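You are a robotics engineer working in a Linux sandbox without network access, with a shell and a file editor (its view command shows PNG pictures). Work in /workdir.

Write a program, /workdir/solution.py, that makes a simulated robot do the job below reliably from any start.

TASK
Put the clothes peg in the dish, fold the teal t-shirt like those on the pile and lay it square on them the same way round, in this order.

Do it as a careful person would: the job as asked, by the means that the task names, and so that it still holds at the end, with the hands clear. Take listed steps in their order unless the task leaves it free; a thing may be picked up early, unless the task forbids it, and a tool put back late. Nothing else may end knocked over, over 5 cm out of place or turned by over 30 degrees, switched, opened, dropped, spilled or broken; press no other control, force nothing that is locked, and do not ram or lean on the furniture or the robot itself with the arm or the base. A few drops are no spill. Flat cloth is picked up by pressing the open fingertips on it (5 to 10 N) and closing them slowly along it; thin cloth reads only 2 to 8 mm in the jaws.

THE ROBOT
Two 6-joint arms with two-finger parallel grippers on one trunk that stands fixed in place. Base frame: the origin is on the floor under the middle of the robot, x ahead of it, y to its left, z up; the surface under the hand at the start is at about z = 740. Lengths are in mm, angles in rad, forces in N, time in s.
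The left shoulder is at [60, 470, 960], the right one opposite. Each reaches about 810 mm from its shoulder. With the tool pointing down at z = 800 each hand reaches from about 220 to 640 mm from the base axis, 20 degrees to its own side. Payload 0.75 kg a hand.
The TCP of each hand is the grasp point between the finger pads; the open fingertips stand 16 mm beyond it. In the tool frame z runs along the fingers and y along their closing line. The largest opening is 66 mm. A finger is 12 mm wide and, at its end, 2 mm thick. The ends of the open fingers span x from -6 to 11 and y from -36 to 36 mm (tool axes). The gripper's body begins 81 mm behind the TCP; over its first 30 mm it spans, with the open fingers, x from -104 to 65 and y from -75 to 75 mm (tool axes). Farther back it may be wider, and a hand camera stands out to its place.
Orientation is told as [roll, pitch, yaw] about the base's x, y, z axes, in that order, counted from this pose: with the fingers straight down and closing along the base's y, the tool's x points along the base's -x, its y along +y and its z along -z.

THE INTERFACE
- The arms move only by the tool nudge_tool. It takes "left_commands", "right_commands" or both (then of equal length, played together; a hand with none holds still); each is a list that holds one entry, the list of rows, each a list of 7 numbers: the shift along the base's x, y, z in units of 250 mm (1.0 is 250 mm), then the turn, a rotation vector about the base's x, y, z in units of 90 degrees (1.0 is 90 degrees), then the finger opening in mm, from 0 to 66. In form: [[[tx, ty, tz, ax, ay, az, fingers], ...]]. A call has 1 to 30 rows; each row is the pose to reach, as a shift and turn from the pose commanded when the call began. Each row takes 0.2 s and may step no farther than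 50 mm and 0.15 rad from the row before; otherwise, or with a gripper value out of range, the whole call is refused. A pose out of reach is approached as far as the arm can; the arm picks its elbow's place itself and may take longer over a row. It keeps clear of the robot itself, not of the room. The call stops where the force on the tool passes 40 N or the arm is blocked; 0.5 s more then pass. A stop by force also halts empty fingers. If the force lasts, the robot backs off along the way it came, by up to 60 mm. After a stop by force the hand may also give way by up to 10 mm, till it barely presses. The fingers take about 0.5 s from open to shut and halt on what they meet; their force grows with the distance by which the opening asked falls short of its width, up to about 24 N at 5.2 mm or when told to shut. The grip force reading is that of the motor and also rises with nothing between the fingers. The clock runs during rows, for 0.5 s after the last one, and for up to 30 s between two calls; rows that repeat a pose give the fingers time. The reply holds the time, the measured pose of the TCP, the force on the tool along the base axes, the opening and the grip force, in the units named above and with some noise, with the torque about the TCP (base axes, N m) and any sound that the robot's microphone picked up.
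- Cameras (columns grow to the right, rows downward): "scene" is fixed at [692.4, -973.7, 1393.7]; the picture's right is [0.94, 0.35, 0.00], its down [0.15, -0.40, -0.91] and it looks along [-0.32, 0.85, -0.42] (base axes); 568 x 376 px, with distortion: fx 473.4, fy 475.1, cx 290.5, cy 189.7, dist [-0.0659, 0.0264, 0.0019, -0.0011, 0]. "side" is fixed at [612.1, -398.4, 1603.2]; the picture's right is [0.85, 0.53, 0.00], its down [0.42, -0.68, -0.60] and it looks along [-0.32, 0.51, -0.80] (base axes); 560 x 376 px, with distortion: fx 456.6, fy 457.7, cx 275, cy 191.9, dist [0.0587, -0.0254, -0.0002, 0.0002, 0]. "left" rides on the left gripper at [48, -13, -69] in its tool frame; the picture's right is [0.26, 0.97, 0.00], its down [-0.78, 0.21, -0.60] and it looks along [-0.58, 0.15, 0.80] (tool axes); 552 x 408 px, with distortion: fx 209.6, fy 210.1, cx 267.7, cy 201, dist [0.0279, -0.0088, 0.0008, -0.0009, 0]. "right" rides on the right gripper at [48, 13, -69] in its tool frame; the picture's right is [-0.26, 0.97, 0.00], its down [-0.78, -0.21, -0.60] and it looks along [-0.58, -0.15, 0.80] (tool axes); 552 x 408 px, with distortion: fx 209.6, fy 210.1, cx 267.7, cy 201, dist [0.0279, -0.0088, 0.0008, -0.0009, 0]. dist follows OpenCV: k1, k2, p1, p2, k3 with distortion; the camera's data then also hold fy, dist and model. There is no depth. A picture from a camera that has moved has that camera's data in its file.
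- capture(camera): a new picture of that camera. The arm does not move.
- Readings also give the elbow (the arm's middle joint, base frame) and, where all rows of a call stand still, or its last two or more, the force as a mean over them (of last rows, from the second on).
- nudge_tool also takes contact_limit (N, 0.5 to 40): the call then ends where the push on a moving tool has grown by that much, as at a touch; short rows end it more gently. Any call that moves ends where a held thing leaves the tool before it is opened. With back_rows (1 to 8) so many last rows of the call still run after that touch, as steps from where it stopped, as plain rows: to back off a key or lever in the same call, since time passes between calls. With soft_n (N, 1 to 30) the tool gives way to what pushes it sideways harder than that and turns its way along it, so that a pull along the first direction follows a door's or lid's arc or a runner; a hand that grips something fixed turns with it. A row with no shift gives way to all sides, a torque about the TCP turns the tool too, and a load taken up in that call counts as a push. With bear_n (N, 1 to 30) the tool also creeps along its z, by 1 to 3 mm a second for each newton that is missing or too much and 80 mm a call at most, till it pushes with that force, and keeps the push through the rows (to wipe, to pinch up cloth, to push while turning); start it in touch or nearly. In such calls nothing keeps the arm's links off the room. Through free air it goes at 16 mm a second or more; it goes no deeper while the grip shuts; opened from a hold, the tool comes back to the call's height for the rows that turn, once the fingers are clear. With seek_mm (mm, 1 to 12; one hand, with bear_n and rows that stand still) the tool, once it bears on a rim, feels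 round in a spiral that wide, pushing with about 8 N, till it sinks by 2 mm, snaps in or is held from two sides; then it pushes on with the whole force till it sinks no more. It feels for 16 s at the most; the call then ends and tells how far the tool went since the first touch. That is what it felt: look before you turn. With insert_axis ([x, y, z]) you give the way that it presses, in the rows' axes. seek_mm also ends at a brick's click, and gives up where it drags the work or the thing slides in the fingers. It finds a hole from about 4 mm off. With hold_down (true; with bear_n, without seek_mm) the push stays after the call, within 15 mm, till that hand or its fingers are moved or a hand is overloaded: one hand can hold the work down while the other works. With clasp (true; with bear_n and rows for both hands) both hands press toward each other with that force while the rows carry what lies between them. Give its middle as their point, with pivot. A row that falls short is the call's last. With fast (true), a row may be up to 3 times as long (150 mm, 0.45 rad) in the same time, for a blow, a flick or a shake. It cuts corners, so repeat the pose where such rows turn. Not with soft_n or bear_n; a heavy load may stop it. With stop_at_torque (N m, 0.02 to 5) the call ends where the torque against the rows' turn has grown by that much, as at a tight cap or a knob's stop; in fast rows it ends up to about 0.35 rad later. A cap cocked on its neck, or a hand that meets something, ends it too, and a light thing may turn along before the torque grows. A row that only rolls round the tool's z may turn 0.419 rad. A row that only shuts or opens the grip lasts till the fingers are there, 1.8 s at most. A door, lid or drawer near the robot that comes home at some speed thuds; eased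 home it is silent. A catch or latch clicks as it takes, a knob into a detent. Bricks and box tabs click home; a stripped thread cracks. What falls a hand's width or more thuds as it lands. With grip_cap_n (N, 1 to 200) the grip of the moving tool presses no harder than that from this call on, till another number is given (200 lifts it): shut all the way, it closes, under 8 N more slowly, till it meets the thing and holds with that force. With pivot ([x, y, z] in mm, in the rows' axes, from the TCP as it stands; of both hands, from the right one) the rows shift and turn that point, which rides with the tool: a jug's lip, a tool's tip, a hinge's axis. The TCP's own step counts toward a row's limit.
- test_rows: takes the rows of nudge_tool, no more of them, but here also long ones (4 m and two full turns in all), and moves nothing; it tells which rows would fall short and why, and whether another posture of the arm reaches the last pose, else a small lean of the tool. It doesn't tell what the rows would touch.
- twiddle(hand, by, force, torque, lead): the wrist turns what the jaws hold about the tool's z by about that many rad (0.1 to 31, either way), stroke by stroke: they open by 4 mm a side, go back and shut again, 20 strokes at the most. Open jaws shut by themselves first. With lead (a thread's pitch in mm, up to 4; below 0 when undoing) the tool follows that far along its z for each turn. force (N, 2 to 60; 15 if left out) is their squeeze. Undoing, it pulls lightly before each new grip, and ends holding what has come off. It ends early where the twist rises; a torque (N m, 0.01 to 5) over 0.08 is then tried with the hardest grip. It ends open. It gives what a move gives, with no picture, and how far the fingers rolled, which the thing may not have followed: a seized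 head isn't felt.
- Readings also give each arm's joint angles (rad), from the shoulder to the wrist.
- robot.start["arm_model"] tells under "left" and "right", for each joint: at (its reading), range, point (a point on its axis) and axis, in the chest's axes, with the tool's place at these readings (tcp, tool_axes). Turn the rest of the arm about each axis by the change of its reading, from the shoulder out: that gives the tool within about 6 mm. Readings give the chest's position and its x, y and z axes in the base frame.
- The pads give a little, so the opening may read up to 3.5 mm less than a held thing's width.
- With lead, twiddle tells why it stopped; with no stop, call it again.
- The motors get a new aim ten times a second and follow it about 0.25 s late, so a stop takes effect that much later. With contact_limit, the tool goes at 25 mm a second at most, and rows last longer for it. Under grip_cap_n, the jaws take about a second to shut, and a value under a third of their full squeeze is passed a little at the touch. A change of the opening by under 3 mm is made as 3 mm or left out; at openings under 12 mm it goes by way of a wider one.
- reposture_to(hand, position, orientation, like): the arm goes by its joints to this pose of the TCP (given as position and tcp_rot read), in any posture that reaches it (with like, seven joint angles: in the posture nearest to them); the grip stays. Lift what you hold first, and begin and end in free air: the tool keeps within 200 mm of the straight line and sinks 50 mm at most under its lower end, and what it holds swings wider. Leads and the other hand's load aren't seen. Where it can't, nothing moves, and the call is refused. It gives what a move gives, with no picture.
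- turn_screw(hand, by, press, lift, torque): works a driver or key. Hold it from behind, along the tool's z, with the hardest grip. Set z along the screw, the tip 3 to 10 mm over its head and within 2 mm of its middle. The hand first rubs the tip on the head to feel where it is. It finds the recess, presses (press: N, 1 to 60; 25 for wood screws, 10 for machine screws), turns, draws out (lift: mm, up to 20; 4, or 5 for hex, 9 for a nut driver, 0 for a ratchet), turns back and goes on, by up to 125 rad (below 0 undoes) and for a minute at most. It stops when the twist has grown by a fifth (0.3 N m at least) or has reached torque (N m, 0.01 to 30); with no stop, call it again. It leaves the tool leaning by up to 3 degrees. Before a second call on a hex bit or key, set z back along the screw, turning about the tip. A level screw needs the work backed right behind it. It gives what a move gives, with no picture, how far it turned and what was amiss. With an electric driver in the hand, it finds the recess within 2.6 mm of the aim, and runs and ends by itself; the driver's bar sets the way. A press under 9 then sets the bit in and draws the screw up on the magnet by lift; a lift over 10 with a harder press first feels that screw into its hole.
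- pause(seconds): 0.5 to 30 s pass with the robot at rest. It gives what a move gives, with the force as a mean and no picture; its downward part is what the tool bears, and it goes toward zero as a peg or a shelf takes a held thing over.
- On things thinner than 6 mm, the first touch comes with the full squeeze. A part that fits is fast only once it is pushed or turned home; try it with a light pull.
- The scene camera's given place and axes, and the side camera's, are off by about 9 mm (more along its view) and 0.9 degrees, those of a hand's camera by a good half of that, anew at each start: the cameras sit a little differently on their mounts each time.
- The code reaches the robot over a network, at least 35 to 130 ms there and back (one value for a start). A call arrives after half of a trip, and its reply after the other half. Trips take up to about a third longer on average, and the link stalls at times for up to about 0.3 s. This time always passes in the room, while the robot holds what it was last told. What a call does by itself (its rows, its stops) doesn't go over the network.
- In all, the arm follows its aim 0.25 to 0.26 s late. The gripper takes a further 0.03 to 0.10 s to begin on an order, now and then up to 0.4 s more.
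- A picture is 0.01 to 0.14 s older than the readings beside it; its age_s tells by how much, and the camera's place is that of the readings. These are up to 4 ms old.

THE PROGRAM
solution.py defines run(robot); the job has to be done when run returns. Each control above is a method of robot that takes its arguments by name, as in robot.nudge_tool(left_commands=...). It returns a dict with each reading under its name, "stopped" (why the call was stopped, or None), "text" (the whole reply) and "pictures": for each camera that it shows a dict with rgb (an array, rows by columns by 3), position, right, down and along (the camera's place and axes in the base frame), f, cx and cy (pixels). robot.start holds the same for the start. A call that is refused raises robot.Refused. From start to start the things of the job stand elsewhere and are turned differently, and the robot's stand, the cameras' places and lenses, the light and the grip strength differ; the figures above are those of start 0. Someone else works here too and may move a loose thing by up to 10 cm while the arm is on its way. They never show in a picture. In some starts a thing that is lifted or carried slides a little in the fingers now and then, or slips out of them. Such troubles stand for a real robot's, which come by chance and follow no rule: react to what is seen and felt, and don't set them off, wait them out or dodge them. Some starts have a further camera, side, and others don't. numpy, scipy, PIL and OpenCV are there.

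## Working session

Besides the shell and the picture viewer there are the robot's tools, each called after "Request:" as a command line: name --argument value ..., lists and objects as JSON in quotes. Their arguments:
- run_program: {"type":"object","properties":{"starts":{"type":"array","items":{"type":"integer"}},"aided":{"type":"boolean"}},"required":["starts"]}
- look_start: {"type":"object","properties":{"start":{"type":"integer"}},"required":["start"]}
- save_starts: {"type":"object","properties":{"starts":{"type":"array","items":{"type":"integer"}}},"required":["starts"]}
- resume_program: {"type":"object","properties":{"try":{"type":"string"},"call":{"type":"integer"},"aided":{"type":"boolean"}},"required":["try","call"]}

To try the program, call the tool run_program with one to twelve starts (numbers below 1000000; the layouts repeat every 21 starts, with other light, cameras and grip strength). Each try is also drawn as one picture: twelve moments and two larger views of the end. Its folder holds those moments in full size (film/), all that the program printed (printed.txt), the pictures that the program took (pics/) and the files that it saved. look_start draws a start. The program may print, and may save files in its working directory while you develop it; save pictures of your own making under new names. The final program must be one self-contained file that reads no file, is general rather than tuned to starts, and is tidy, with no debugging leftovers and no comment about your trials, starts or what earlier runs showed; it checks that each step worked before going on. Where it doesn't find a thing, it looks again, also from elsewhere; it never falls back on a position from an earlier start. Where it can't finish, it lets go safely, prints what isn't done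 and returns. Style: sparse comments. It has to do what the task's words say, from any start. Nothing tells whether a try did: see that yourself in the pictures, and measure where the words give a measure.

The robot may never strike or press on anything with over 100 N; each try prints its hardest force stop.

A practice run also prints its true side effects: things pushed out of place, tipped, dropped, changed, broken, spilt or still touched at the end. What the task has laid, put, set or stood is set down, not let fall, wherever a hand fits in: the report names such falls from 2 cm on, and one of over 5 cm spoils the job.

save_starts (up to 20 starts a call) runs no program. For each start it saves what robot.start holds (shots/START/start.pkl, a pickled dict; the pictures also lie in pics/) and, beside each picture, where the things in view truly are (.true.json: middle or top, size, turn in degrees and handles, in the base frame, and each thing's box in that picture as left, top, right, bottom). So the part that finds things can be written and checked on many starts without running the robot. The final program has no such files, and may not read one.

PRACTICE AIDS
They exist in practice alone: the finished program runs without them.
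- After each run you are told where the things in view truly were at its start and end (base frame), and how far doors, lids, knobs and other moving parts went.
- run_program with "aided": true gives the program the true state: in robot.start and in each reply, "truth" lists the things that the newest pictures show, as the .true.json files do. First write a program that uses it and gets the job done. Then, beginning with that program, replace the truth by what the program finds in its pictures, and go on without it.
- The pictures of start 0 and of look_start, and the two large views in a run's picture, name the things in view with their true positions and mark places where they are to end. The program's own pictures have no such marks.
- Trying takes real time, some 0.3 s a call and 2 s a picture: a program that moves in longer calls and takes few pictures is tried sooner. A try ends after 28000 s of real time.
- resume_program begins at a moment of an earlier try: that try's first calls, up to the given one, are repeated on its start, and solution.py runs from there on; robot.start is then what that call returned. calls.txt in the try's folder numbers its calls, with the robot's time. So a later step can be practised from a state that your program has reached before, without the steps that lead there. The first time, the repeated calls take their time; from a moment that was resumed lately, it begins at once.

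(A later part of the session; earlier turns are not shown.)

```bash
cd /workdir && ls && cat c_geo.py && cat c_vis.py
```

```text
__pycache__
c_geo.py
c_vis.py
crop.py
exp7.py
geo.py
gt.py
lib.py
map.npy
mk.py
mont.py
per.py
pics
runs
shots
solution.py
start0
t1.py
t2.py
tv.py
v
vis.py
"""Peg into the dish, then fold the t-shirt and lay it on the pile."""
import cv2
import numpy as np
from scipy.optimize import least_squares, minimize
from scipy.spatial.transform import Rotation

PI = np.pi
HANDS = ("left", "right")
SIDE = {"left": 1, "right": -1}
TABLE = 740.0
OPEN = 66.0
TIP = np.array([2.5, 0.0, 16.0])
DOWN = np.diag([-1.0, 1.0, -1.0])


def vec(*a):
    return np.array(a, float)


def unit(v):
    return v / np.linalg.norm(v)


def heading(a):
    return vec(np.cos(a), np.sin(a), 0)


def turn(*v):
    return Rotation.from_rotvec(np.ravel(v)).as_matrix()


def rotvec(R):
    return Rotation.from_matrix(R).as_rotvec()


def wrap(a, period=2 * PI):
    return (a + period / 2) % period - period / 2


def at(p, height):
    return vec(p[0], p[1], TABLE + height)


def place(pose, u, v, height=0.0):
    """Base-frame point at (u, v) of a thing that lies at pose (x, y, yaw)."""
    return at(pose, height) + heading(pose[2]) * u + heading(pose[2] + PI / 2) * v


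def local(pose, p):
    c, s = np.cos(pose[2]), np.sin(pose[2])
    return (np.asarray(p)[..., :2] - pose[:2]) @ np.array([[c, -s], [s, c]])


def mirrored(half):
    return np.array(half + [(u, -v) for u, v in half[::-1] if v], float)


# Outlines in mm: u runs toward the collar, v to the left.
SHIRT = mirrored([(0, 166), (261, 166), (249, 206), (338, 260), (408, 142), (448, 54), (438, 30), (434, 0)])
PILE = mirrored([(-114, 94), (96, 94), (114, 54), (104, 30), (100, 0)])
DISH = mirrored([(-75, 35), (75, 35)])
PILE_HEIGHT, DISH_HEIGHT = 42.0, 30.0


# ---------------------------------------------------------------- pictures

def blur(a, sigma):
    return cv2.GaussianBlur(a.astype(np.float32), (0, 0), sigma)


def morph(mask, op, r):
    disc = cv2.getStructuringElement(cv2.MORPH_ELLIPSE, (2 * r + 1, 2 * r + 1))
    return cv2.morphologyEx(mask.astype(np.uint8), op, disc) > 0


def nearest_rotation(columns):
    u, _, vt = np.linalg.svd(np.array(columns, float).T)
    return u @ vt


def camera_mount(hand):
    s = SIDE[hand]
    axes = nearest_rotation([[0.26 * s, 0.97, 0], [-0.78, 0.21 * s, -0.6], [-0.58, 0.15 * s, 0.8]])
    return vec(48, -13 * s, -69), axes


class Picture:
    def __init__(self, data, hand=None):
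        self.rgb = np.asarray(data["rgb"])
        self.hand = hand
        self.eye = vec(*data["position"])
        self.axes = nearest_rotation([data["right"], data["down"], data["along"]])
        self.K = np.array([[data["f"], 0, data["cx"]], [0, data.get("fy", data["f"]), data["cy"]], [0, 0, 1.0]])
        self.dist = vec(*data.get("dist", [0] * 5))
        self.pivot = self.eye
        self.free = np.ones(self.rgb.shape[:2], bool)
        if hand:
            seat, axes = camera_mount(hand)
            self.tool = self.axes @ axes.T
            self.pivot = self.eye - self.tool @ seat
        r, g, b = np.moveaxis(blur(self.rgb, 0.7), -1, 0)
        warm = (r > 1.02 * g) & (r > 1.12 * b)
        self.light = np.percentile(r[warm], 75) if warm.sum() > 1500 else 170.0
        self.wood = warm & (r > 0.36 * self.light)
        self.teal = (0.6 * g + 0.4 * b - r > 4 + 0.02 * g) & (g > 0.92 * b) & (g > 1.14 * r)
        self.yellow = warm & (b < 0.36 * r) & (g > 0.66 * r) & (r > 0.3 * self.light)

    def rays(self, px):
        n = cv2.undistortPoints(np.asarray(px, float).reshape(-1, 1, 2), self.K, self.dist).reshape(-1, 2)
        return np.c_[n, np.ones(len(n))] @ self.axes.T

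    def ground(self, px, height):
        return hit(self.eye, self.rays(px), height)

    def project(self, points):
        q = (points - self.eye) @ self.axes
        x, y = np.moveaxis(q[..., :2] / np.maximum(q[..., 2:], 1.0), -1, 0)
        r2 = x * x + y * y
        k1, k2, p1, p2, k3 = self.dist
        g = 1 + r2 * (k1 + r2 * (k2 + r2 * k3))
        u = x * g + 2 * p1 * x * y + p2 * (r2 + 2 * x * x)
        v = y * g + 2 * p2 * x * y + p1 * (r2 + 2 * y * y)
        px = np.stack([u, v], -1) * np.diag(self.K)[:2] + self.K[:2, 2]
        return np.where((r2 < 3.2)[..., None], px, -99).astype(np.float32)

    def sample(self, image, points):
        px = self.project(points)
        return cv2.remap(image.astype(np.float32), px[..., 0], px[..., 1], cv2.INTER_LINEAR)

    def correct(self, rotation, shift):
        self.eye = self.pivot + rotation @ (self.eye + self.tool @ shift - self.pivot)
        self.axes = rotation @ self.axes

    def fingertips(self, shift):
        seat, axes = camera_mount(self.hand)
        corners = np.array([vec(9, s * 33 - SIDE[self.hand], 13.5) for s in (-1, 1)]) - seat
        q = (corners - shift) @ axes @ self.K.T
        return corners, q[:, :2] / q[:, 2:]

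    def mask_fingers(self, shift):
        """Marks what the wide-open fingers hide."""
        s = SIDE[self.hand]
        shapes = ([(7, -7), (-320, -4), (-320, 300), (-150, 300), (9, 26)],
                  [(0, -9), (260, 105), (260, 300), (42, 300), (-15, 16)])
        hidden = np.zeros(self.free.shape, np.uint8)
        for tip, shape in zip(self.fingertips(shift)[1][::s], shapes):
            cv2.fillPoly(hidden, [np.int32(tip + np.array(shape) * (s, 1))], 1)
        self.free = hidden == 0

    def rim(self, mask):
        """Rays through a mask's border, and through points just outside it."""
        mask = morph(mask, cv2.MORPH_OPEN, 1)
        lines = cv2.findContours(mask.astype(np.uint8), cv2.RETR_EXTERNAL, cv2.CHAIN_APPROX_NONE)[0]
        q = np.vstack([c[::2, 0] for c in lines if len(c) > 30] + [np.zeros((1, 2), int)])
        soft = blur(mask, 2)
        n = -np.c_[cv2.Sobel(soft, -1, 1, 0)[q[:, 1], q[:, 0]], cv2.Sobel(soft, -1, 0, 1)[q[:, 1], q[:, 0]]]
        n /= np.linalg.norm(n, axis=1, keepdims=True) + 1e-9
        inside = ((q > 4) & (q < np.array(mask.shape[::-1]) - 5)).all(1)
        q, n = q[inside], n[inside]
        x, y = np.rint(q + 4 * n).astype(int).T
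        keep = self.free[y, x] & self.free[q[:, 1], q[:, 0]] & self.wood[y, x]
        q, n = q[keep] + 0.5 * n[keep], n[keep]
        if len(q) < 10:
            return np.zeros((0, 3)), np.zeros((0, 3))
        return self.rays(q), self.rays(q + np.c_[-n[:, 1], n[:, 0]])


def hit(eye, rays, height):
    return eye + rays * (TABLE + height - eye[2]) / np.minimum(rays[:, 2:], -1e-3)


def mount_shift(pic):
    """How far a hand camera sits off its seat (tool axes), from where it sees the open fingertips."""
    corners, expected = pic.fingertips(np.zeros(3))
    dark = morph(blur(pic.rgb.max(-1), 0.7) < 0.3 * pic.light + 4, cv2.MORPH_OPEN, 1).astype(np.uint8)
    normal, moment = 0.002 * np.eye(3), np.zeros(3)
    for s, corner, (u, v) in zip((-1, 1), corners, np.rint(expected).astype(int)):
        labels = cv2.connectedComponents(dark[v - 36:v + 48, u - 42:u + 43])[1]
        low = labels[-1][labels[-1] > 0]
        if not len(low):
            return None
        y, x = np.nonzero(labels == np.bincount(low).argmax())
        out = -y - 0.8 * s * x
        found = np.c_[x - 42, y - 36][out >= out.max() - 1].mean(0)
        if np.abs(found).max() > 33:
            return None
        ray = unit(pic.rays(found + (u, v))[0] @ pic.tool)
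        across = np.eye(3) - np.outer(ray, ray)
        normal += across
        moment += across @ corner
    return np.linalg.solve(normal, moment)


def grain_turn(pic):
    """Turn about the base's x and z that makes the table's grain run straight along y."""
    seen = morph(pic.wood & pic.free & ~pic.yellow, cv2.MORPH_ERODE, 3)
    log = np.log(pic.rgb.sum(-1) + 20.0)
    fine, coarse = (blur(log * seen, s) / np.maximum(blur(seen, s), 1e-3) for s in (0.7, 2.5))
    grain = np.clip(fine - coarse, -0.04, 0.04)
    seen = morph(seen, cv2.MORPH_ERODE, 2)
    y, x = np.nonzero(seen)
    if len(x) < 12000:
        return None
    rays = pic.rays(np.c_[x, y])
    steep = rays[:, 2] < -0.3 * np.linalg.norm(rays, axis=1)
    x, y, rays = x[steep], y[steep], rays[steep]
    gx, gy = cv2.Sobel(grain, -1, 1, 0) * seen, cv2.Sobel(grain, -1, 0, 1) * seen
    a, b, c = (blur(m, 5)[y, x] for m in (gx * gx, gx * gy, gy * gy))
    lined = np.hypot(a - c, 2 * b) > 0.6 * (a + c)
    if lined.sum() < 1500:
        return None
    angle = 0.5 * np.arctan2(2 * b, a - c)[lined]
    n = np.cross(rays[lined], np.c_[-np.sin(angle), np.cos(angle), 0 * angle] @ pic.axes.T)
    n /= np.linalg.norm(n, axis=1, keepdims=True)
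    slope, w = np.c_[-n[:, 2], n[:, 0]], np.zeros(2)
    for spread in (0.12, 0.08, 0.05, 0.03, 0.03):
        miss = n[:, 1] + slope @ w
        weighted = slope.T / (1 + (miss / spread) ** 2) ** 2
        w -= np.linalg.solve(weighted @ slope + 0.01 * np.eye(2), weighted @ miss)
    values = grain[y, x] / grain[y, x].std()

    def smear(w, step):
        d = rays @ turn(w[0], 0, w[1]).T
        band = np.arctan2(d[:, 0], -d[:, 2]) / step
        band -= band.min()
        i, f = np.r_[band, band + 1].astype(int), np.r_[1 - band % 1, band % 1]
        return -np.sum(np.bincount(i, f * np.tile(values, 2)) ** 2 / (np.bincount(i, f) + 30))

    for step in (0.008, 0.004):
        simplex = w + 2 * step * np.array([[0, 0], [1, 0], [0, 1]])
        best = minimize(smear, w, (step,), "Nelder-Mead", options=dict(initial_simplex=simplex, xatol=3e-4, fatol=50))
        w = best.x
    return w if -best.fun > 0.08 * len(values) and np.abs(w).max() < 0.2 else None


def search(pics, colour, outline, height, yaws, taken=()):
    """Rough pose (x, y, yaw) of an outline among the patches of a colour, or None."""
    cell, size = 6.0, 50
    xs, ys = np.arange(-200, 1150, cell), np.arange(-900, 1100, cell)
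    grid = np.stack(np.meshgrid(xs, ys, [TABLE + height], indexing="ij"), -1)[:, :, 0]
    yes, no = np.zeros((2,) + grid.shape[:2], np.float32)
    for pic in pics:
        weight = 3.0 if pic.hand else 1.0
        mask = getattr(pic, colour)
        yes += weight * pic.sample(mask & pic.free, grid)
        no += weight * pic.sample(pic.wood & ~mask & pic.free, grid)
    votes = (yes - no) / (yes + no + 0.3)
    for pose, shape in taken:
        corners = np.array([place(pose, *q)[:2] for q in shape])
        cv2.fillPoly(votes, [np.int32((corners - (xs[0], ys[0]))[:, ::-1] / cell)], -0.3)
    middle = (outline.max(0) + outline.min(0)) / 2
    best = (0.35, None)
    for yaw in yaws:
        corners = np.array([place((0, 0, yaw), *q)[:2] for q in outline - middle])
        inner = np.zeros((2 * size + 1,) * 2, np.float32)
        cv2.fillPoly(inner, [np.int32(np.rint(corners[:, ::-1] / cell + size))], 1)
        ring = morph(inner, cv2.MORPH_DILATE, 4) - inner
        score = cv2.filter2D(votes, -1, 0.75 * inner / inner.sum() - 0.25 * ring / ring.sum())
        i, j = np.unravel_index(score.argmax(), score.shape)
        if score[i, j] > best[0]:
            best = (score[i, j], vec(*place((xs[i], ys[j], yaw), *-middle)[:2], yaw))
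    return best[1]


def fit(pic, colour, outline, heights, guess, reach=30.0, focus=None):
    """Pose of an outline that best meets a colour's border in a picture, or None.

    The camera's tilt is fitted with it. With focus (a point, a radius) only the border near there counts.
    """
    rays, beside = pic.rim(getattr(pic, colour))
    edges = np.roll(outline, -1, 0) - outline
    lengths = np.linalg.norm(edges, axis=1)
    normals = np.c_[-edges[:, 1], edges[:, 0]] / lengths[:, None]
    middle = outline.mean(0) if focus is None else local(guess, focus[0])
    centre = place(guess, *middle)

    def pose_of(x):
        return vec(*place((*(centre[:2] + x[:2]), guess[2] + x[2]), *-middle)[:2], guess[2] + x[2])

    def points(x, rays, height):
        tilt = turn(x[3], x[4], 0)
        eye = pic.pivot + tilt @ (pic.eye - pic.pivot) + (0, 0, x[5])
        return local(pose_of(x), hit(eye, rays @ tilt.T, height))

    x = np.zeros(6)
    prior = vec(reach, reach, 0.15, 0.02, 0.045, 3)
    for gate in (1.6 * reach, reach, 0.6 * reach, 10, 6, 5):
        low = points(x, rays, heights[0])
        along = points(x, beside, heights[0]) - low
        outward = np.c_[-along[:, 1], along[:, 0]] / (np.linalg.norm(along, axis=1, keepdims=True) + 1e-9)
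        offsets = np.array([points(x, rays, h)[:, None] - outline for h in heights])
        level = (offsets * normals).sum(-1).argmin(0)
        offset = np.take_along_axis(offsets, level[None, ..., None], 0)[0]
        share = np.clip((offset * edges).sum(-1) / lengths ** 2, 0, 1)
        gap = np.linalg.norm(offset - share[..., None] * edges, axis=-1) + 1e3 * (outward @ normals.T < 0.6)
        keep = gap.min(1) < gate
        if focus is not None:
            keep &= np.linalg.norm(low - middle, axis=1) < focus[1]
        if keep.sum() < 25:
            return None
        edge = gap.argmin(1)[keep]
        height = np.array(heights)[level[keep, edge]][:, None]
        noise = 2 + 0.012 * np.linalg.norm(hit(pic.eye, rays[keep], 0) - pic.eye, axis=1)

        def misses(x):
            return ((points(x, rays[keep], height) - outline[edge]) * normals[edge]).sum(1)

        def residuals(x):
            e = misses(x)
            return np.r_[e / noise / (1 + (3 * e / gate) ** 2) ** 0.25, x / prior]

        x = least_squares(residuals, x, x_scale=prior, max_nfev=15).x
    spread = np.linalg.eigvalsh(normals[edge].T @ normals[edge])[0]
    return pose_of(x) if spread > 4 else None
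```

```bash
cd /workdir && cat lib.py && cat exp7.py && cat geo.py && cat tv.py && cat t2.py
```

```text
import numpy as np, time, os, json
from scipy.spatial.transform import Rotation as Rot
R0=np.diag([-1.,1,-1])
HANDS=('left','right')
SH={'left':np.array([60,470,960.]),'right':np.array([60,-470,960.])}
TABLE=740.
WR=200.
TIP=np.array([2.5,0,16.])
PI=np.pi
def V(*a): return np.array(a,float)
def unit(v): return np.asarray(v,float)/np.linalg.norm(v)
def rv(v): return Rot.from_rotvec(v).as_matrix()
def rotvec(R): return Rot.from_matrix(R).as_rotvec()
def Rz(a): return rv([0,0,a])
def D(a): return V(np.cos(a),np.sin(a),0)
def tool(yaw,lean=0.,roll=0.):
    return Rz(yaw)@rv([0,-lean,0])@rv([roll,0,0])@R0
def slack(h,tip,R):
    w=tip-R@TIP-WR*R[:,2]-SH[h]
    r=np.hypot(w[0],w[1])
    return min(600-np.linalg.norm(w), 300-np.hypot(r-302.4,w[2]-46.3) if w[2]<90 and r>302 else 999)
def reach(h,tip,R,m=11):
    tip=np.asarray(tip,float)
    if slack(h,tip,R)>=m: return R
    ax=unit(np.cross(R[:,2],tip-SH[h]))
    for a in np.arange(0,1.6,0.005):
        Q=rv(ax*a)@R
        if slack(h,tip,Q)>=m: break
    return Q
def pinch_pose(h,tip,yaw,m=16,maxlean=0.66,minlean=0,dw=1.0):
    best=None
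    for d in np.arange(-1.56,1.6,0.04):
        for l in np.arange(minlean,maxlean+1e-6,0.02):
            c=dw*d*d+l*l
            if best and c>=best[0]: break
            for sl in (1,-1):
                R=tool(yaw+d,l*sl)
                if slack(h,np.asarray(tip)-[0,0,8],R)>=m: best=(c,R); break
def variant():
    return int(os.getcwd().split('start')[-1].split('_')[0])//21
def note(*a):
    with open('notes.txt','a') as f: print(*a,file=f)
class Arms:
    def __init__(s,robot):
        s.r=robot; s.last=robot.start; s.t0=time.time(); s.n=0; s.truth=robot.start.get('truth',[])
        s.cmd={h:s.meas(h) for h in HANDS}
        s.grip={h:(66. if s.last[h+'_finger_gap']>60 else 0. if s.last[h+'_finger_gap']<12 else s.last[h+'_finger_gap']) for h in HANDS}
    def meas(s,h):
        return np.array(s.last[h+'_position']),Rot.from_euler('xyz',s.last[h+'_tcp_rot']).as_matrix()@R0
    def tip(s,h):
        p,R=s.meas(h); return p+R@TIP
    def ctip(s,h):
        p,R=s.cmd[h]; return p+R@TIP
    def log(s,tag,hands):
        L=s.last
        o=f"[{s.n}] {tag} t={L['time_s']} r={time.time()-s.t0:.0f}"
        f=lambda v:','.join(f'{x:.0f}' for x in v)
        for h in hands:
            o+=f" |{h[0]} {f(s.tip(h))} lag={f(s.ctip(h)-s.tip(h))} F={f(L[h+'_ft_force'])} gap={L[h+'_finger_gap']}"
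        extra=[l[:150] for l in L['text'].split('\n') if not l.startswith(('left_','right_','chest','time_s','stops so')) and 'joints allow' not in l]
        note(o,*extra)
        with open('log.jsonl','a') as f:
            f.write(json.dumps({'n':s.n,'tag':tag,'cmd':{h:[s.cmd[h][0].tolist(),s.cmd[h][1].tolist()] for h in HANDS},'grip':s.grip,'r':{k:v for k,v in L.items() if k not in('pictures','text','arm_model')}})+'\n')
    def play(s,paths,tag='',**kw):
        n=max(len(p) for p in paths.values())
        paths={h:list(p)+[p[-1]]*(n-len(p)) for h,p in paths.items()}
        for i in range(0,n,30):
            cmds={};tcp={}
            for h,p in paths.items():
                p0,Rc=s.cmd[h]
                tcp[h]=[(t-R@TIP,R) for t,R,g in p[i:i+30]]
                cmds[h+'_commands']=[[[*map(float,(q-p0)/250),*map(float,rotvec(R@Rc.T)/(np.pi/2)),float(g)] for (q,R),(_,_,g) in zip(tcp[h],p[i:i+30])]]
            s.last=s.r.nudge_tool(**cmds,**kw); s.n+=1
            cut=s.last['stopped'] or 'out of reach' in s.last['text']
            for h,p in paths.items():
                s.cmd[h]=s.meas(h) if cut else tcp[h][-1]
                s.grip[h]=float(p[i:i+30][-1][2])
            s.log(tag,paths)
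            if cut: return False
        return True
    def rows(s,way,step=35,turn=0.14,auto=True):
        out={h:[] for h in way}
        cur={h:(s.ctip(h),s.cmd[h][1],s.grip[h]) for h in way}
        for k in range(len(next(iter(way.values())))):
            nxt={h:tuple(c if w is None else w for w,c in zip(way[h][k],cur[h])) for h in way}
            n=max(1,*[int(np.ceil(np.linalg.norm(nxt[h][0]-cur[h][0])/step)) for h in way])
            while True:
                seg={};ok=True
                for h in way:
                    (a,Ra,ga),(b,Rb,gb)=cur[h],nxt[h]; w=rotvec(Rb@Ra.T); seg[h]=[]
                    pt,pR=out[h][-1][:2] if out[h] else (a,Ra)
                    for i in range(1,n+1):
                        t=a+(b-a)*i/n; R=rv(w*i/n)@Ra
                        if auto: R=reach(h,t,R)
                        if np.linalg.norm(rotvec(R@pR.T))>turn or np.linalg.norm(t-R@TIP-pt+pR@TIP)>49: ok=False
                        seg[h].append((t,R,ga+(gb-ga)*i/n)); pt,pR=t,R
                if ok or n>60: break
                n+=1
            for h in way: out[h]+=seg[h]
            cur=nxt
        return out
    def go(s,way,tag='',step=35,**kw):
        return s.play(s.rows(way,step),tag,**kw)
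    def settle(s,tg,tag='settle'):
        s.play({h:[(s.ctip(h)+np.clip(t-s.tip(h),-20,20),s.cmd[h][1],s.grip[h])] for h,t in tg.items()},tag)
    def snap(s,*cams):
        for c in cams:
            pass
            try: r=s.r.capture(camera=c); s.n+=1
            except s.r.Refused: continue
            s.truth=r.get('truth',[])
        t=s.thing('teal t-shirt')
        for p in s.truth:
            if p['name'].startswith('folded'): note('   pile',p['centre'],p['yaw']+90)
        if t: note('   shirt own',[[int(x) for x in c] for c in t['own_corners']],'neck',t['neck'],'top',t['top_z'],'open',t['lies_open'])
        return r
    def thing(s,name):
        return next((t for t in s.truth if t['name']==name),None)
    def pinch(s,tg,w=32,z=TABLE+3,look=False,up=45):
        hov={h:V(*p[:2],z+18) for h,(p,R) in tg.items()}
        s.go({h:[(hov[h]+[0,0,up],R,w),(hov[h],R,w)] for h,(p,R) in tg.items()},'hover',step=48)
        s.settle(hov)
        if look:
            for h in tg: s.r.capture(camera=h); s.n+=1
        dz={h:s.tip(h)[2]-z+9 for h in tg}
        for k in range(3):
            s.play({h:[(s.ctip(h)-[0,0,dz[h]*f],s.cmd[h][1],w) for f in ((.4,.8,1) if k==0 else (1,))] for h in tg},'press')
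            dz={h:0 if s.last[h+'_ft_force'][2]>=6.5 or (s.ctip(h)-s.tip(h))[2]<-10 else 6 for h in tg}
            if not any(dz.values()): break
        s.play({h:[(s.ctip(h)-[0,0,.7*((i+1)%2)],s.cmd[h][1],g) for i,g in enumerate([w*.8,w*.6,w*.4,w*.2,0,0,0])] for h in tg},'close')
    def view(s,c,z=1010,h='left'):
        R=tool(-PI/2,-.25) if h=='left' else tool(PI/2,-.25)
        s.go({h:[(V(c[0],c[1]-(25 if h=='left' else -25),z),R,66)]},'view',step=48)
        s.snap(h)
    def release(s,hands,w=30,up=70):
        s.go({h:[(s.ctip(h)+[0,0,1],None,w),(s.ctip(h)+[0,0,2],None,w),(s.ctip(h)+[0,0,3],None,w),(s.ctip(h)+[0,0,up],None,w)] for h in hands},'release',step=25)
    def away(s):
        s.go({'left':[(V(380,430,1000),tool(0),66)],'right':[(V(330,-330,1000),tool(0),66)]},'away',step=48)
import sys,re; sys.path.insert(0,'/workdir')
from lib import *
def run(robot):
    var=variant()
    A=Arms(robot); z=TABLE
    sh=A.thing('teal t-shirt')
    top=lambda:max([t for t in A.truth if t['name'].startswith('folded')],key=lambda t:t['centre'][2])
    pile=top(); P0=V(*pile['centre'][:2],z)
    x0=sh['own_corners'][0][0]; y0=sh['neck'][1]
    S=lambda u,v,h=0:V(x0+u,y0+v,z+h)
    W=92
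    pl,pr=S(400,W),S(35,-120)
    Rl=pinch_pose('left',pl,0); Rr=tool(0)
    A.pinch({'left':(pl,Rl),'right':(pr,Rr)},look=True)
    th=0.3; pl2=V(610,175,z)
    A.go({'left':[(pl+(pl2-pl)*k+[0,0,12],Rz(k*th)@Rl,0) for k in (0,.5,1)],'right':[(pl+(pl2-pl)*k+Rz(k*th)@(pr-pl)*0.97+[0,0,15],Rz(k*th)@Rr,0) for k in (0,.5,1)]},'drag')
    A.release(['right'])
    A.snap('side')
    cs=A.thing('teal t-shirt')['own_corners']; c=np.array(cs[0]); d=unit(np.array(cs[1])-c)
    pr=c+d*(166.5-W)+Rz(PI/2)@d*30
    A.pinch({'right':(pr,tool(th))},look=True)
    L=368
    th=[.2,.3][var%2]; C=V(*[(438,28),(445,38)][var%2],z); n=D(th+PI/2); e=D(th)
    def two(v,h):
        d=e*L/2; c=C+n*v+[0,0,h]
        return {'left':(c+d+[0,0,3],tool(th),0),'right':(c-d,tool(th),0)}
    def seq(*ks):
        ks=[two(*k) for k in ks]
        return {h:[k[h] for k in ks] for h in HANDS}
    hr=180; H=342
    A.go(seq((70,80),(70,250),(H-hr-92,H+35)),'up')
    A.go(seq((H-hr-92,H+3),(-100,hr)),'down',step=25)
    A.go(seq((-65,hr-10),(22,75),(92,14)),'back',step=25)
    tl,tr=A.tip('left'),A.tip('right')
    A.release(HANDS)
    A.go({'left':[(V(500,200,950),tool(-.5),66)],'right':[(V(350,-300,950),tool(.8,.3),32)]},step=48)
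    A.view(C); A.snap('side')
    t=A.thing('teal t-shirt'); neck=V(*t['neck'])
    e=unit((tl-tr)*[1,1,0]); th=np.arctan2(e[1],e[0]); n=D(th+PI/2)
    M=(tl+tr)/2-n*91; M+=e*((neck-M)@e-212); M[2]=z
    note('M',M,th,'neck v',(neck-M)@n)
    P=V(330,0,z); P[1]=next(y for y in range(150,400,2) if (V(P[0]+115,y-95,z)-M)@n>=110)
    P[0]=np.clip(P[0],P0[0]-.15*(P0[1]-P[1]),P0[0]+.15*(P0[1]-P[1]))
    Rp=tool(-PI/2,-.25); Rv=tool(-PI/2,0)
    a=P0+[0,95+25,10]
    A.go({'left':[(a+[0,-30,130],Rp,66),(a+[0,0,30],Rp,66)]},'to pile',step=48)
    A.settle({'left':a+[0,0,30]}); A.snap('left')
    dz=A.ctip('left')-A.tip('left')
    b=P+[0,95+8,10]; dz[1]=0
    A.go({'left':[(a+dz,Rp,66),(a+dz+(b-a)*.3,Rp,66),(a+dz+(b-a)*.6,Rv,66),(b+dz-[0,5,0],Rv,66)]},'push',step=20)
    A.go({'left':[(b+[0,25,10],Rv,66),(b+[0,25,120],Rv,66)]},'off',step=48)
    A.view(P-[0,100,0]); A.snap('side')
    pile=top(); P=V(*pile['centre'][:2],782); ph=np.radians(pile['yaw']+90)
    G,T=[(78,0),(78,0),(78,5),(78,5),(70,3),(70,3),(84,2),(84,2)][var]
    pl,pr=M+n*G,M-n*G
    Rl=tool(th-PI/2,.42); Rr=tool(th+PI/2,.42)
    A.pinch({'left':(pl,Rl),'right':(pr,Rr)},w=34,z=z+7,look=True,up=90)
    def two(c,a,h):
        c=V(*c[:2],z+h); d=D(a+PI/2)*(G+T)
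        return {'left':(c+d,Rz(a-th)@Rl,0),'right':(c-d,Rz(a-th)@Rr,0)}
    E=D(ph); F=P-E*106
    A.go(seq((M,th,120),(M,th,260),(M*.7+.3*(F+E*240),th*.5,305),(F+E*240,ph,305)),'up')
    A.settle({h:two(F+E*240,ph,295)[h][0] for h in HANDS})
    off={h:A.ctip(h)-A.tip(h) for h in HANDS}
    A.snap('side','scene')
    A.go(seq((F+E*235,ph,275),(F+E*110,ph,165),(F,ph,68)),'lay',step=25)
    A.settle({h:two(F,ph,66)[h][0] for h in HANDS})
    A.release(HANDS)
    A.go({'left':[(V(330,350,950),Rv,66)],'right':[(V(330,-300,950),tool(.8,.3),66)]},step=48)
    A.view(P,1040); A.snap('side','scene')
    P=V(*top()['centre'][:2],z)
    a=P+[0,-95-35,10]; b=P0+[0,-95-11,10]
    A.go({'left':[(a+[0,0,130],Rp,66),(a+[0,0,30],Rp,66)]},'to pile',step=48)
    A.settle({'left':a+[0,0,30]})
    dz=A.ctip('left')-A.tip('left'); dz[1]=0
    A.go({'left':[(a+dz,Rp,66),(b+dz+[0,5,0],Rp,66)]},'push',step=20)
    A.go({'left':[(b+[0,-25,10],Rp,66),(b+[0,-25,130],Rp,66)]},'off',step=48)
    A.view(P0-[0,30,0],1040); A.snap('side','scene')
from lib import *
def need(h,p,m=12):
    d=p-SH[h]; r=np.hypot(*d[:2])
    l=np.radians(np.arange(0,91))
    wr=r-216*np.sin(l); wz=d[2]+216*np.cos(l)
    s=np.minimum(600-np.hypot(wr,wz),np.where((wz<90)&(wr>302),300-np.hypot(wr-302.4,wz-46.3),999))
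    ok=np.nonzero(s>=m)[0]
    return ok[0] if len(ok) else 99
if __name__=='__main__':
  res=[]
  for th in np.arange(0,.61,.1):
    e,n=D(th),D(th+PI/2)
    for cx in range(420,500,10):
      for cy in range(-20,100,10):
        C=V(cx,cy,740)
        if (C-e*214+n*95)[0]<205: continue
        if min(-(V(433,-125,740)-C)@n,-(V(373,-146,740)-C)@n,-(V(569,-201,740)-C)@n)<110: continue
        z=[need('left',C+e*184-n*100+[0,0,180]),need('left',C+e*184+n*70+[0,0,370]),need('left',C+e*184+n*92+[0,0,10])]
        if max(z)>70: continue
        mid=[need('left',C+e*10+n*80),need('right',C+e*10-n*80)]
        best=None
        for ph in np.arange(-.4,.31,.1):
          E,N=D(ph),D(ph+PI/2)
          for px in range(320,380,10):
            if min((V(px,0,0)-E*105+N*s*80)[0] for s in(1,-1))<220: continue
            for py in range(140,330,5):
              P=V(px,py,740)
              if min((P+E*a*115+N*b*95-C)@n for a in(1,-1) for b in(1,-1))>=107: break
            l=[need('right',P+E*135-N*80+[0,0,275]),need('right',P-E*105-N*80+[0,0,60])]
            if best is None or max(l)<best[0]: best=(max(l),round(ph,1),px,py,l)
        res.append((max(max(z),best[0]),round(th,1),cx,cy,z,mid,best[1:]))
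  res.sort(key=lambda r:r[0])
  for r in res[:14]: print(str(r).replace('np.int64','').replace('np.float64',''))
import sys,glob,cv2,numpy as np
from vis import *
def pics(d,cam): return sorted(glob.glob(f'runs/{d}/pics/*_{cam}.png'))
def top(f,z,x0,x1,y0,y1,s):
    im=ortho(load(f),z,x0,x1,y0,y1,s)
    cv2.putText(im,f.split('/')[1][4:]+' '+f.split('/')[-1][:3],(30,12),0,.4,(0,0,0),1)
    return im
def grid(ims,cols,out='v/m.png'):
    h=max(i.shape[0] for i in ims); w=max(i.shape[1] for i in ims)
    ims=[np.pad(i,((0,h-i.shape[0]),(0,w-i.shape[1]),(0,0))) for i in ims]
    while len(ims)%cols: ims.append(np.zeros_like(ims[0]))
    cv2.imwrite(out,np.vstack([np.hstack(ims[i:i+cols]) for i in range(0,len(ims),cols)]))
exec(open('c_geo.py').read()+open('c_vis.py').read())
from vis import load,ortho
from tv import pics,grid
import json,time,sys
def P(f,h=None,sh=None,w=None):
    p=Picture(load(f),h)
    if h:
        s=mount_shift(p) if sh is None else sh
        p.sh=s; s=np.zeros(3) if s is None else s
        p.mask_fingers(s); p.w=grain_turn(p) if w is None else w
        p.correct(np.eye(3) if p.w is None else turn(p.w[0],0,p.w[1]),s)
    return p
def truth(k):
    T=[]
    for c in('side','scene','left','right'): T+=json.load(open(f'shots/{k}/pics/000_{c}.true.json'))['things']
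    g=lambda n:[t for t in T if t['name']==n]
    s=g('teal t-shirt')[0]; p=max(g('folded teal t-shirt'),key=lambda t:t['centre'][2]); d=g('dish')[0]; e=g('clothes peg')[0]
    return vec(s['neck'][0]-434,s['neck'][1],0),vec(*p['centre'][:2],np.radians(p['yaw']+90)),vec(*d['centre'][:2],np.radians(d['yaw'])),vec(*e['centre'][:2],np.radians(e['yaw']))
def e(a,b,per=2*PI): return 'None' if a is None else f'{a[0]-b[0]:.0f},{a[1]-b[1]:.0f},{np.degrees(wrap(a[2]-b[2],per)):.0f}'
if __name__=='__main__':
  for k in range(20):
    d=f'shots/{k}/pics/000_'; t0=time.time()
    ps=[P(d+'scene.png'),P(d+'left.png','left'),P(d+'right.png','right')]
    S,Pl,Ds,_=truth(k)
    s=search(ps,'teal',SHIRT,2,np.arange(-.5,.51,.1))
    p=search(ps,'teal',PILE,25,np.arange(-.5,.51,.1),[(s,SHIRT)])
    q=search(ps,'yellow',DISH,20,np.arange(0,PI,.2))
    print(k,e(s,S),e(p,Pl),e(q,Ds,PI),'|',e(fit(ps[1],'teal',SHIRT,[3],s),S),e(fit(ps[2],'teal',SHIRT,[3],s),S),p is not None and e(fit(ps[1],'teal',PILE,[4,34],p),Pl),q is not None and e(fit(ps[1],'yellow',DISH,[3,30],q),Ds,PI),[x.w is not None and x.sh is not None for x in ps[1:]],round(time.time()-t0,1))
```

View /workdir/start0/pics/000_side.png

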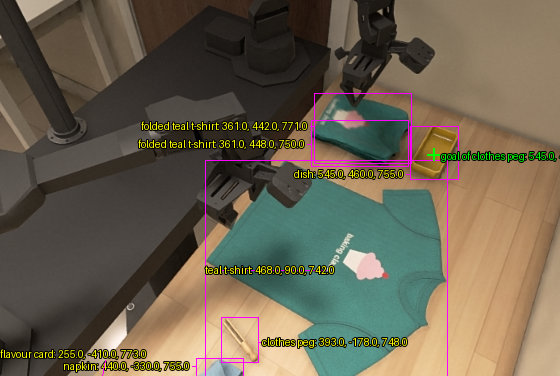

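```bash
cd /workdir && cat vis.py gt.py && ls runs && ls runs/007_start0 runs/007_start0/pics runs/007_start0/film | head -80
```

```text
import cv2,numpy as np,json,pickle
def load(png):
    c=json.load(open(png[:-4]+'.json'))
    c={k:(np.array(v,float) if isinstance(v,list) else v) for k,v in c.items()}
    c['rgb']=cv2.imread(png)[:,:,::-1].copy()
    return c
def project(c,P):
    P=np.asarray(P,float)-c['position']
    z=P@c['along']; z=np.where(z>1,z,np.nan)
    x=P@c['right']/z; y=P@c['down']/z
    k1,k2,p1,p2,k3=c.get('dist',np.zeros(5))
    r2=x*x+y*y
    r2=np.where(r2<3.5,r2,np.nan)
    g=1+k1*r2+k2*r2**2+k3*r2**3
    return np.stack([c['f']*(x*g+2*p1*x*y+p2*(r2+2*x*x))+c['cx'],c.get('fy',c['f'])*(y*g+p1*(r2+2*y*y)+2*p2*x*y)+c['cy']],-1)
def ortho(c,z=742,x0=100,x1=900,y0=-400,y1=700,s=1.5,grid=True):
    X,Y=np.meshgrid(np.arange(x1,x0,-s),np.arange(y1,y0,-s),indexing='ij')
    uv=np.nan_to_num(project(c,np.stack([X,Y,np.full_like(X,z)],-1)),nan=-10).astype(np.float32)
    im=cv2.remap(c['rgb'][:,:,::-1],uv[...,0],uv[...,1],cv2.INTER_CUBIC)
    if grid:
        o=im.copy()
        for x in range(int(np.ceil(x0/100))*100,x1,100):
            r=int((x1-x)/s); cv2.line(o,(0,r),(9999,r),(255,255,255),1); cv2.putText(im,str(x),(2,r-2),0,0.4,(0,255,255),1);cv2.putText(o,str(x),(2,r-2),0,0.4,(0,255,255),1)
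        for y in range(int(np.ceil(y0/100))*100,y1,100):
            r=int((y1-y)/s); cv2.line(o,(r,0),(r,9999),(255,255,255),1); cv2.putText(im,str(y),(r+2,im.shape[0]-4),0,0.4,(0,255,255),1);cv2.putText(o,str(y),(r+2,im.shape[0]-4),0,0.4,(0,255,255),1)
        im=cv2.addWeighted(o,0.35,im,0.65,0)
    return im
from per import *
from tv import *
from mk import moved
from scipy.optimize import least_squares
from scipy.ndimage import map_coordinates
import json,os
M=np.load('/workdir/map.npy').astype(np.float32)
Ms={s:blur(M,s)-blur(M,s*3+3) for s in (3,1.5,.6)}
SHIFT={1:(-50,0),12:(-50,0),13:(-50,0),18:(-50,0),3:(-50,50),2:(0,100),15:(0,100)}
def true_pose(f,h=None):
    k=int(f.split('/')[1].split('start')[-1])%21; sh=V(*SHIFT.get(k,(0,0)))
    p=Pic(load(f)); c=tcp_of(p,h)[0] if h else p.pos
    cache=f[:-4]+'.gt.npy'
    if os.path.exists(cache):
        x=np.load(cache); return moved(p,x[:6],c),x[:6],x[6]
    Q=level(p)
    if Q is None: return p,np.zeros(6),0
    hp,m=grain(p); m[1::2]=False; m[:,1::2]=False
    r=p.rays[m]; val=hp[m]
    P=p.ground(r,740)[:,:2]-sh; k=(P[:,0]>205)&(P[:,0]<830)&(P[:,1]<610)&(P[:,1]>-430); r,val=r[k],val[k]
    if len(val)<500: return p,np.zeros(6),0
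    def ncc(x,s):
        P=moved(p,x,c).ground(r,740)[:,:2]-sh-[180,-450]
        v=map_coordinates(Ms[s],P.T,order=1); return v@val/np.sqrt(v@v*(val@val)+1e-12)
    w=Rot.from_matrix(Q).as_rotvec(); cand=[]
    for t in np.arange(-.1,.11,.01) if h else np.arange(-.03,.031,.01):
      for dz in (-12,-6,0,6,12):
        x=np.array([w[0],t,w[2],0,0,dz]); P=moved(p,x,c).ground(r,740)[:,:2]-sh-[180,-450]
        i=np.rint(P).astype(int); k=(i[:,0]>=25)&(i[:,0]<655)&(i[:,1]>=25)&(i[:,1]<1075)
        T=np.zeros((630,1050),np.float32); np.add.at(T,(i[k,0]-25,i[k,1]-25),val[k])
        cc=cv2.matchTemplate(Ms[1.5],T,cv2.TM_CCORR); a=np.unravel_index(cc.argmax(),cc.shape)
        x[3:5]=np.array(a)-25; cand.append((cc.max(),x))
    cand.sort(key=lambda t:-t[0]); best=None
    sc=np.array([.004]*3+[1.5]*3)
    for _,x in cand[:3]:
        for s in (1.5,.6):
            o=minimize(lambda y:-ncc(y*sc,s),x/sc,method='BFGS',options=dict(eps=.05,gtol=1e-3)); x=o.x*sc
        if best is None or o.fun<best[0]: best=(o.fun,x)
    np.save(cache,np.r_[best[1],-best[0]])
    return moved(p,best[1],c),best[1],-best[0]
if __name__=='__main__':
  for s in (0,31,76,155):
    for h in ('left','right'):
      for f in pics(f'007_start{s}',h):
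        p=Pic(load(f)); t,Rt=tcp_of(p,h)
        q,x,n=true_pose(f,h)
        if n>.35: print(s,h[0],f[-13:].split('_')[0][-3:],t.round().astype(int),'rot',np.degrees(x[:3]).round(1),'pos',x[3:].round().astype(int),round(n,2))
002_start0
003_start0
003_start21
003_start42
004_start25
004_start4
004_start46
004_start67
004_start88
005_start4
006_start10
006_start115
006_start136
006_start31
006_start57
006_start73
006_start94
007_start0
007_start108
007_start131
007_start155
007_start31
007_start57
007_start76
007_start88
008_start0
008_start155
008_start31
008_start46
008_start68
008_start90
runs/007_start0:
calls.txt
film
film.png
log.jsonl
notes.txt
pics
printed.txt
solution.py

runs/007_start0/film:
00_0s.png
01_8s.png
02_19s.png
03_25s.png
04_32s.png
05_45s.png
06_50s.png
07_59s.png
08_66s.png
09_70s.png
10_80s.png
11_80s.png

runs/007_start0/pics:
000_left.gt.npy
000_left.json
000_left.png
000_right.gt.npy
000_right.json
000_right.png
000_scene.json
000_scene.png
000_side.json
000_side.png
003_left.gt.npy
003_left.json
003_left.png
004_right.gt.npy
004_right.json
004_right.png
010_side.json
010_side.png
014_right.gt.npy
014_right.json
014_right.png
027_left.gt.npy
027_left.json
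027_left.png
028_side.json
028_side.png
032_left.gt.npy
032_left.json
032_left.png
037_left.gt.npy
037_left.json
037_left.png
038_side.json
038_side.png
042_left.gt.npy
042_left.json
042_left.png
043_right.gt.npy
043_right.json
043_right.png
049_side.json
049_side.png
050_scene.json
050_scene.png
057_left.gt.npy
057_left.json
057_left.png
058_side.json
058_side.png
059_scene.json
059_scene.png
066_left.gt.npy
066_left.json
066_left.png
067_side.json
```

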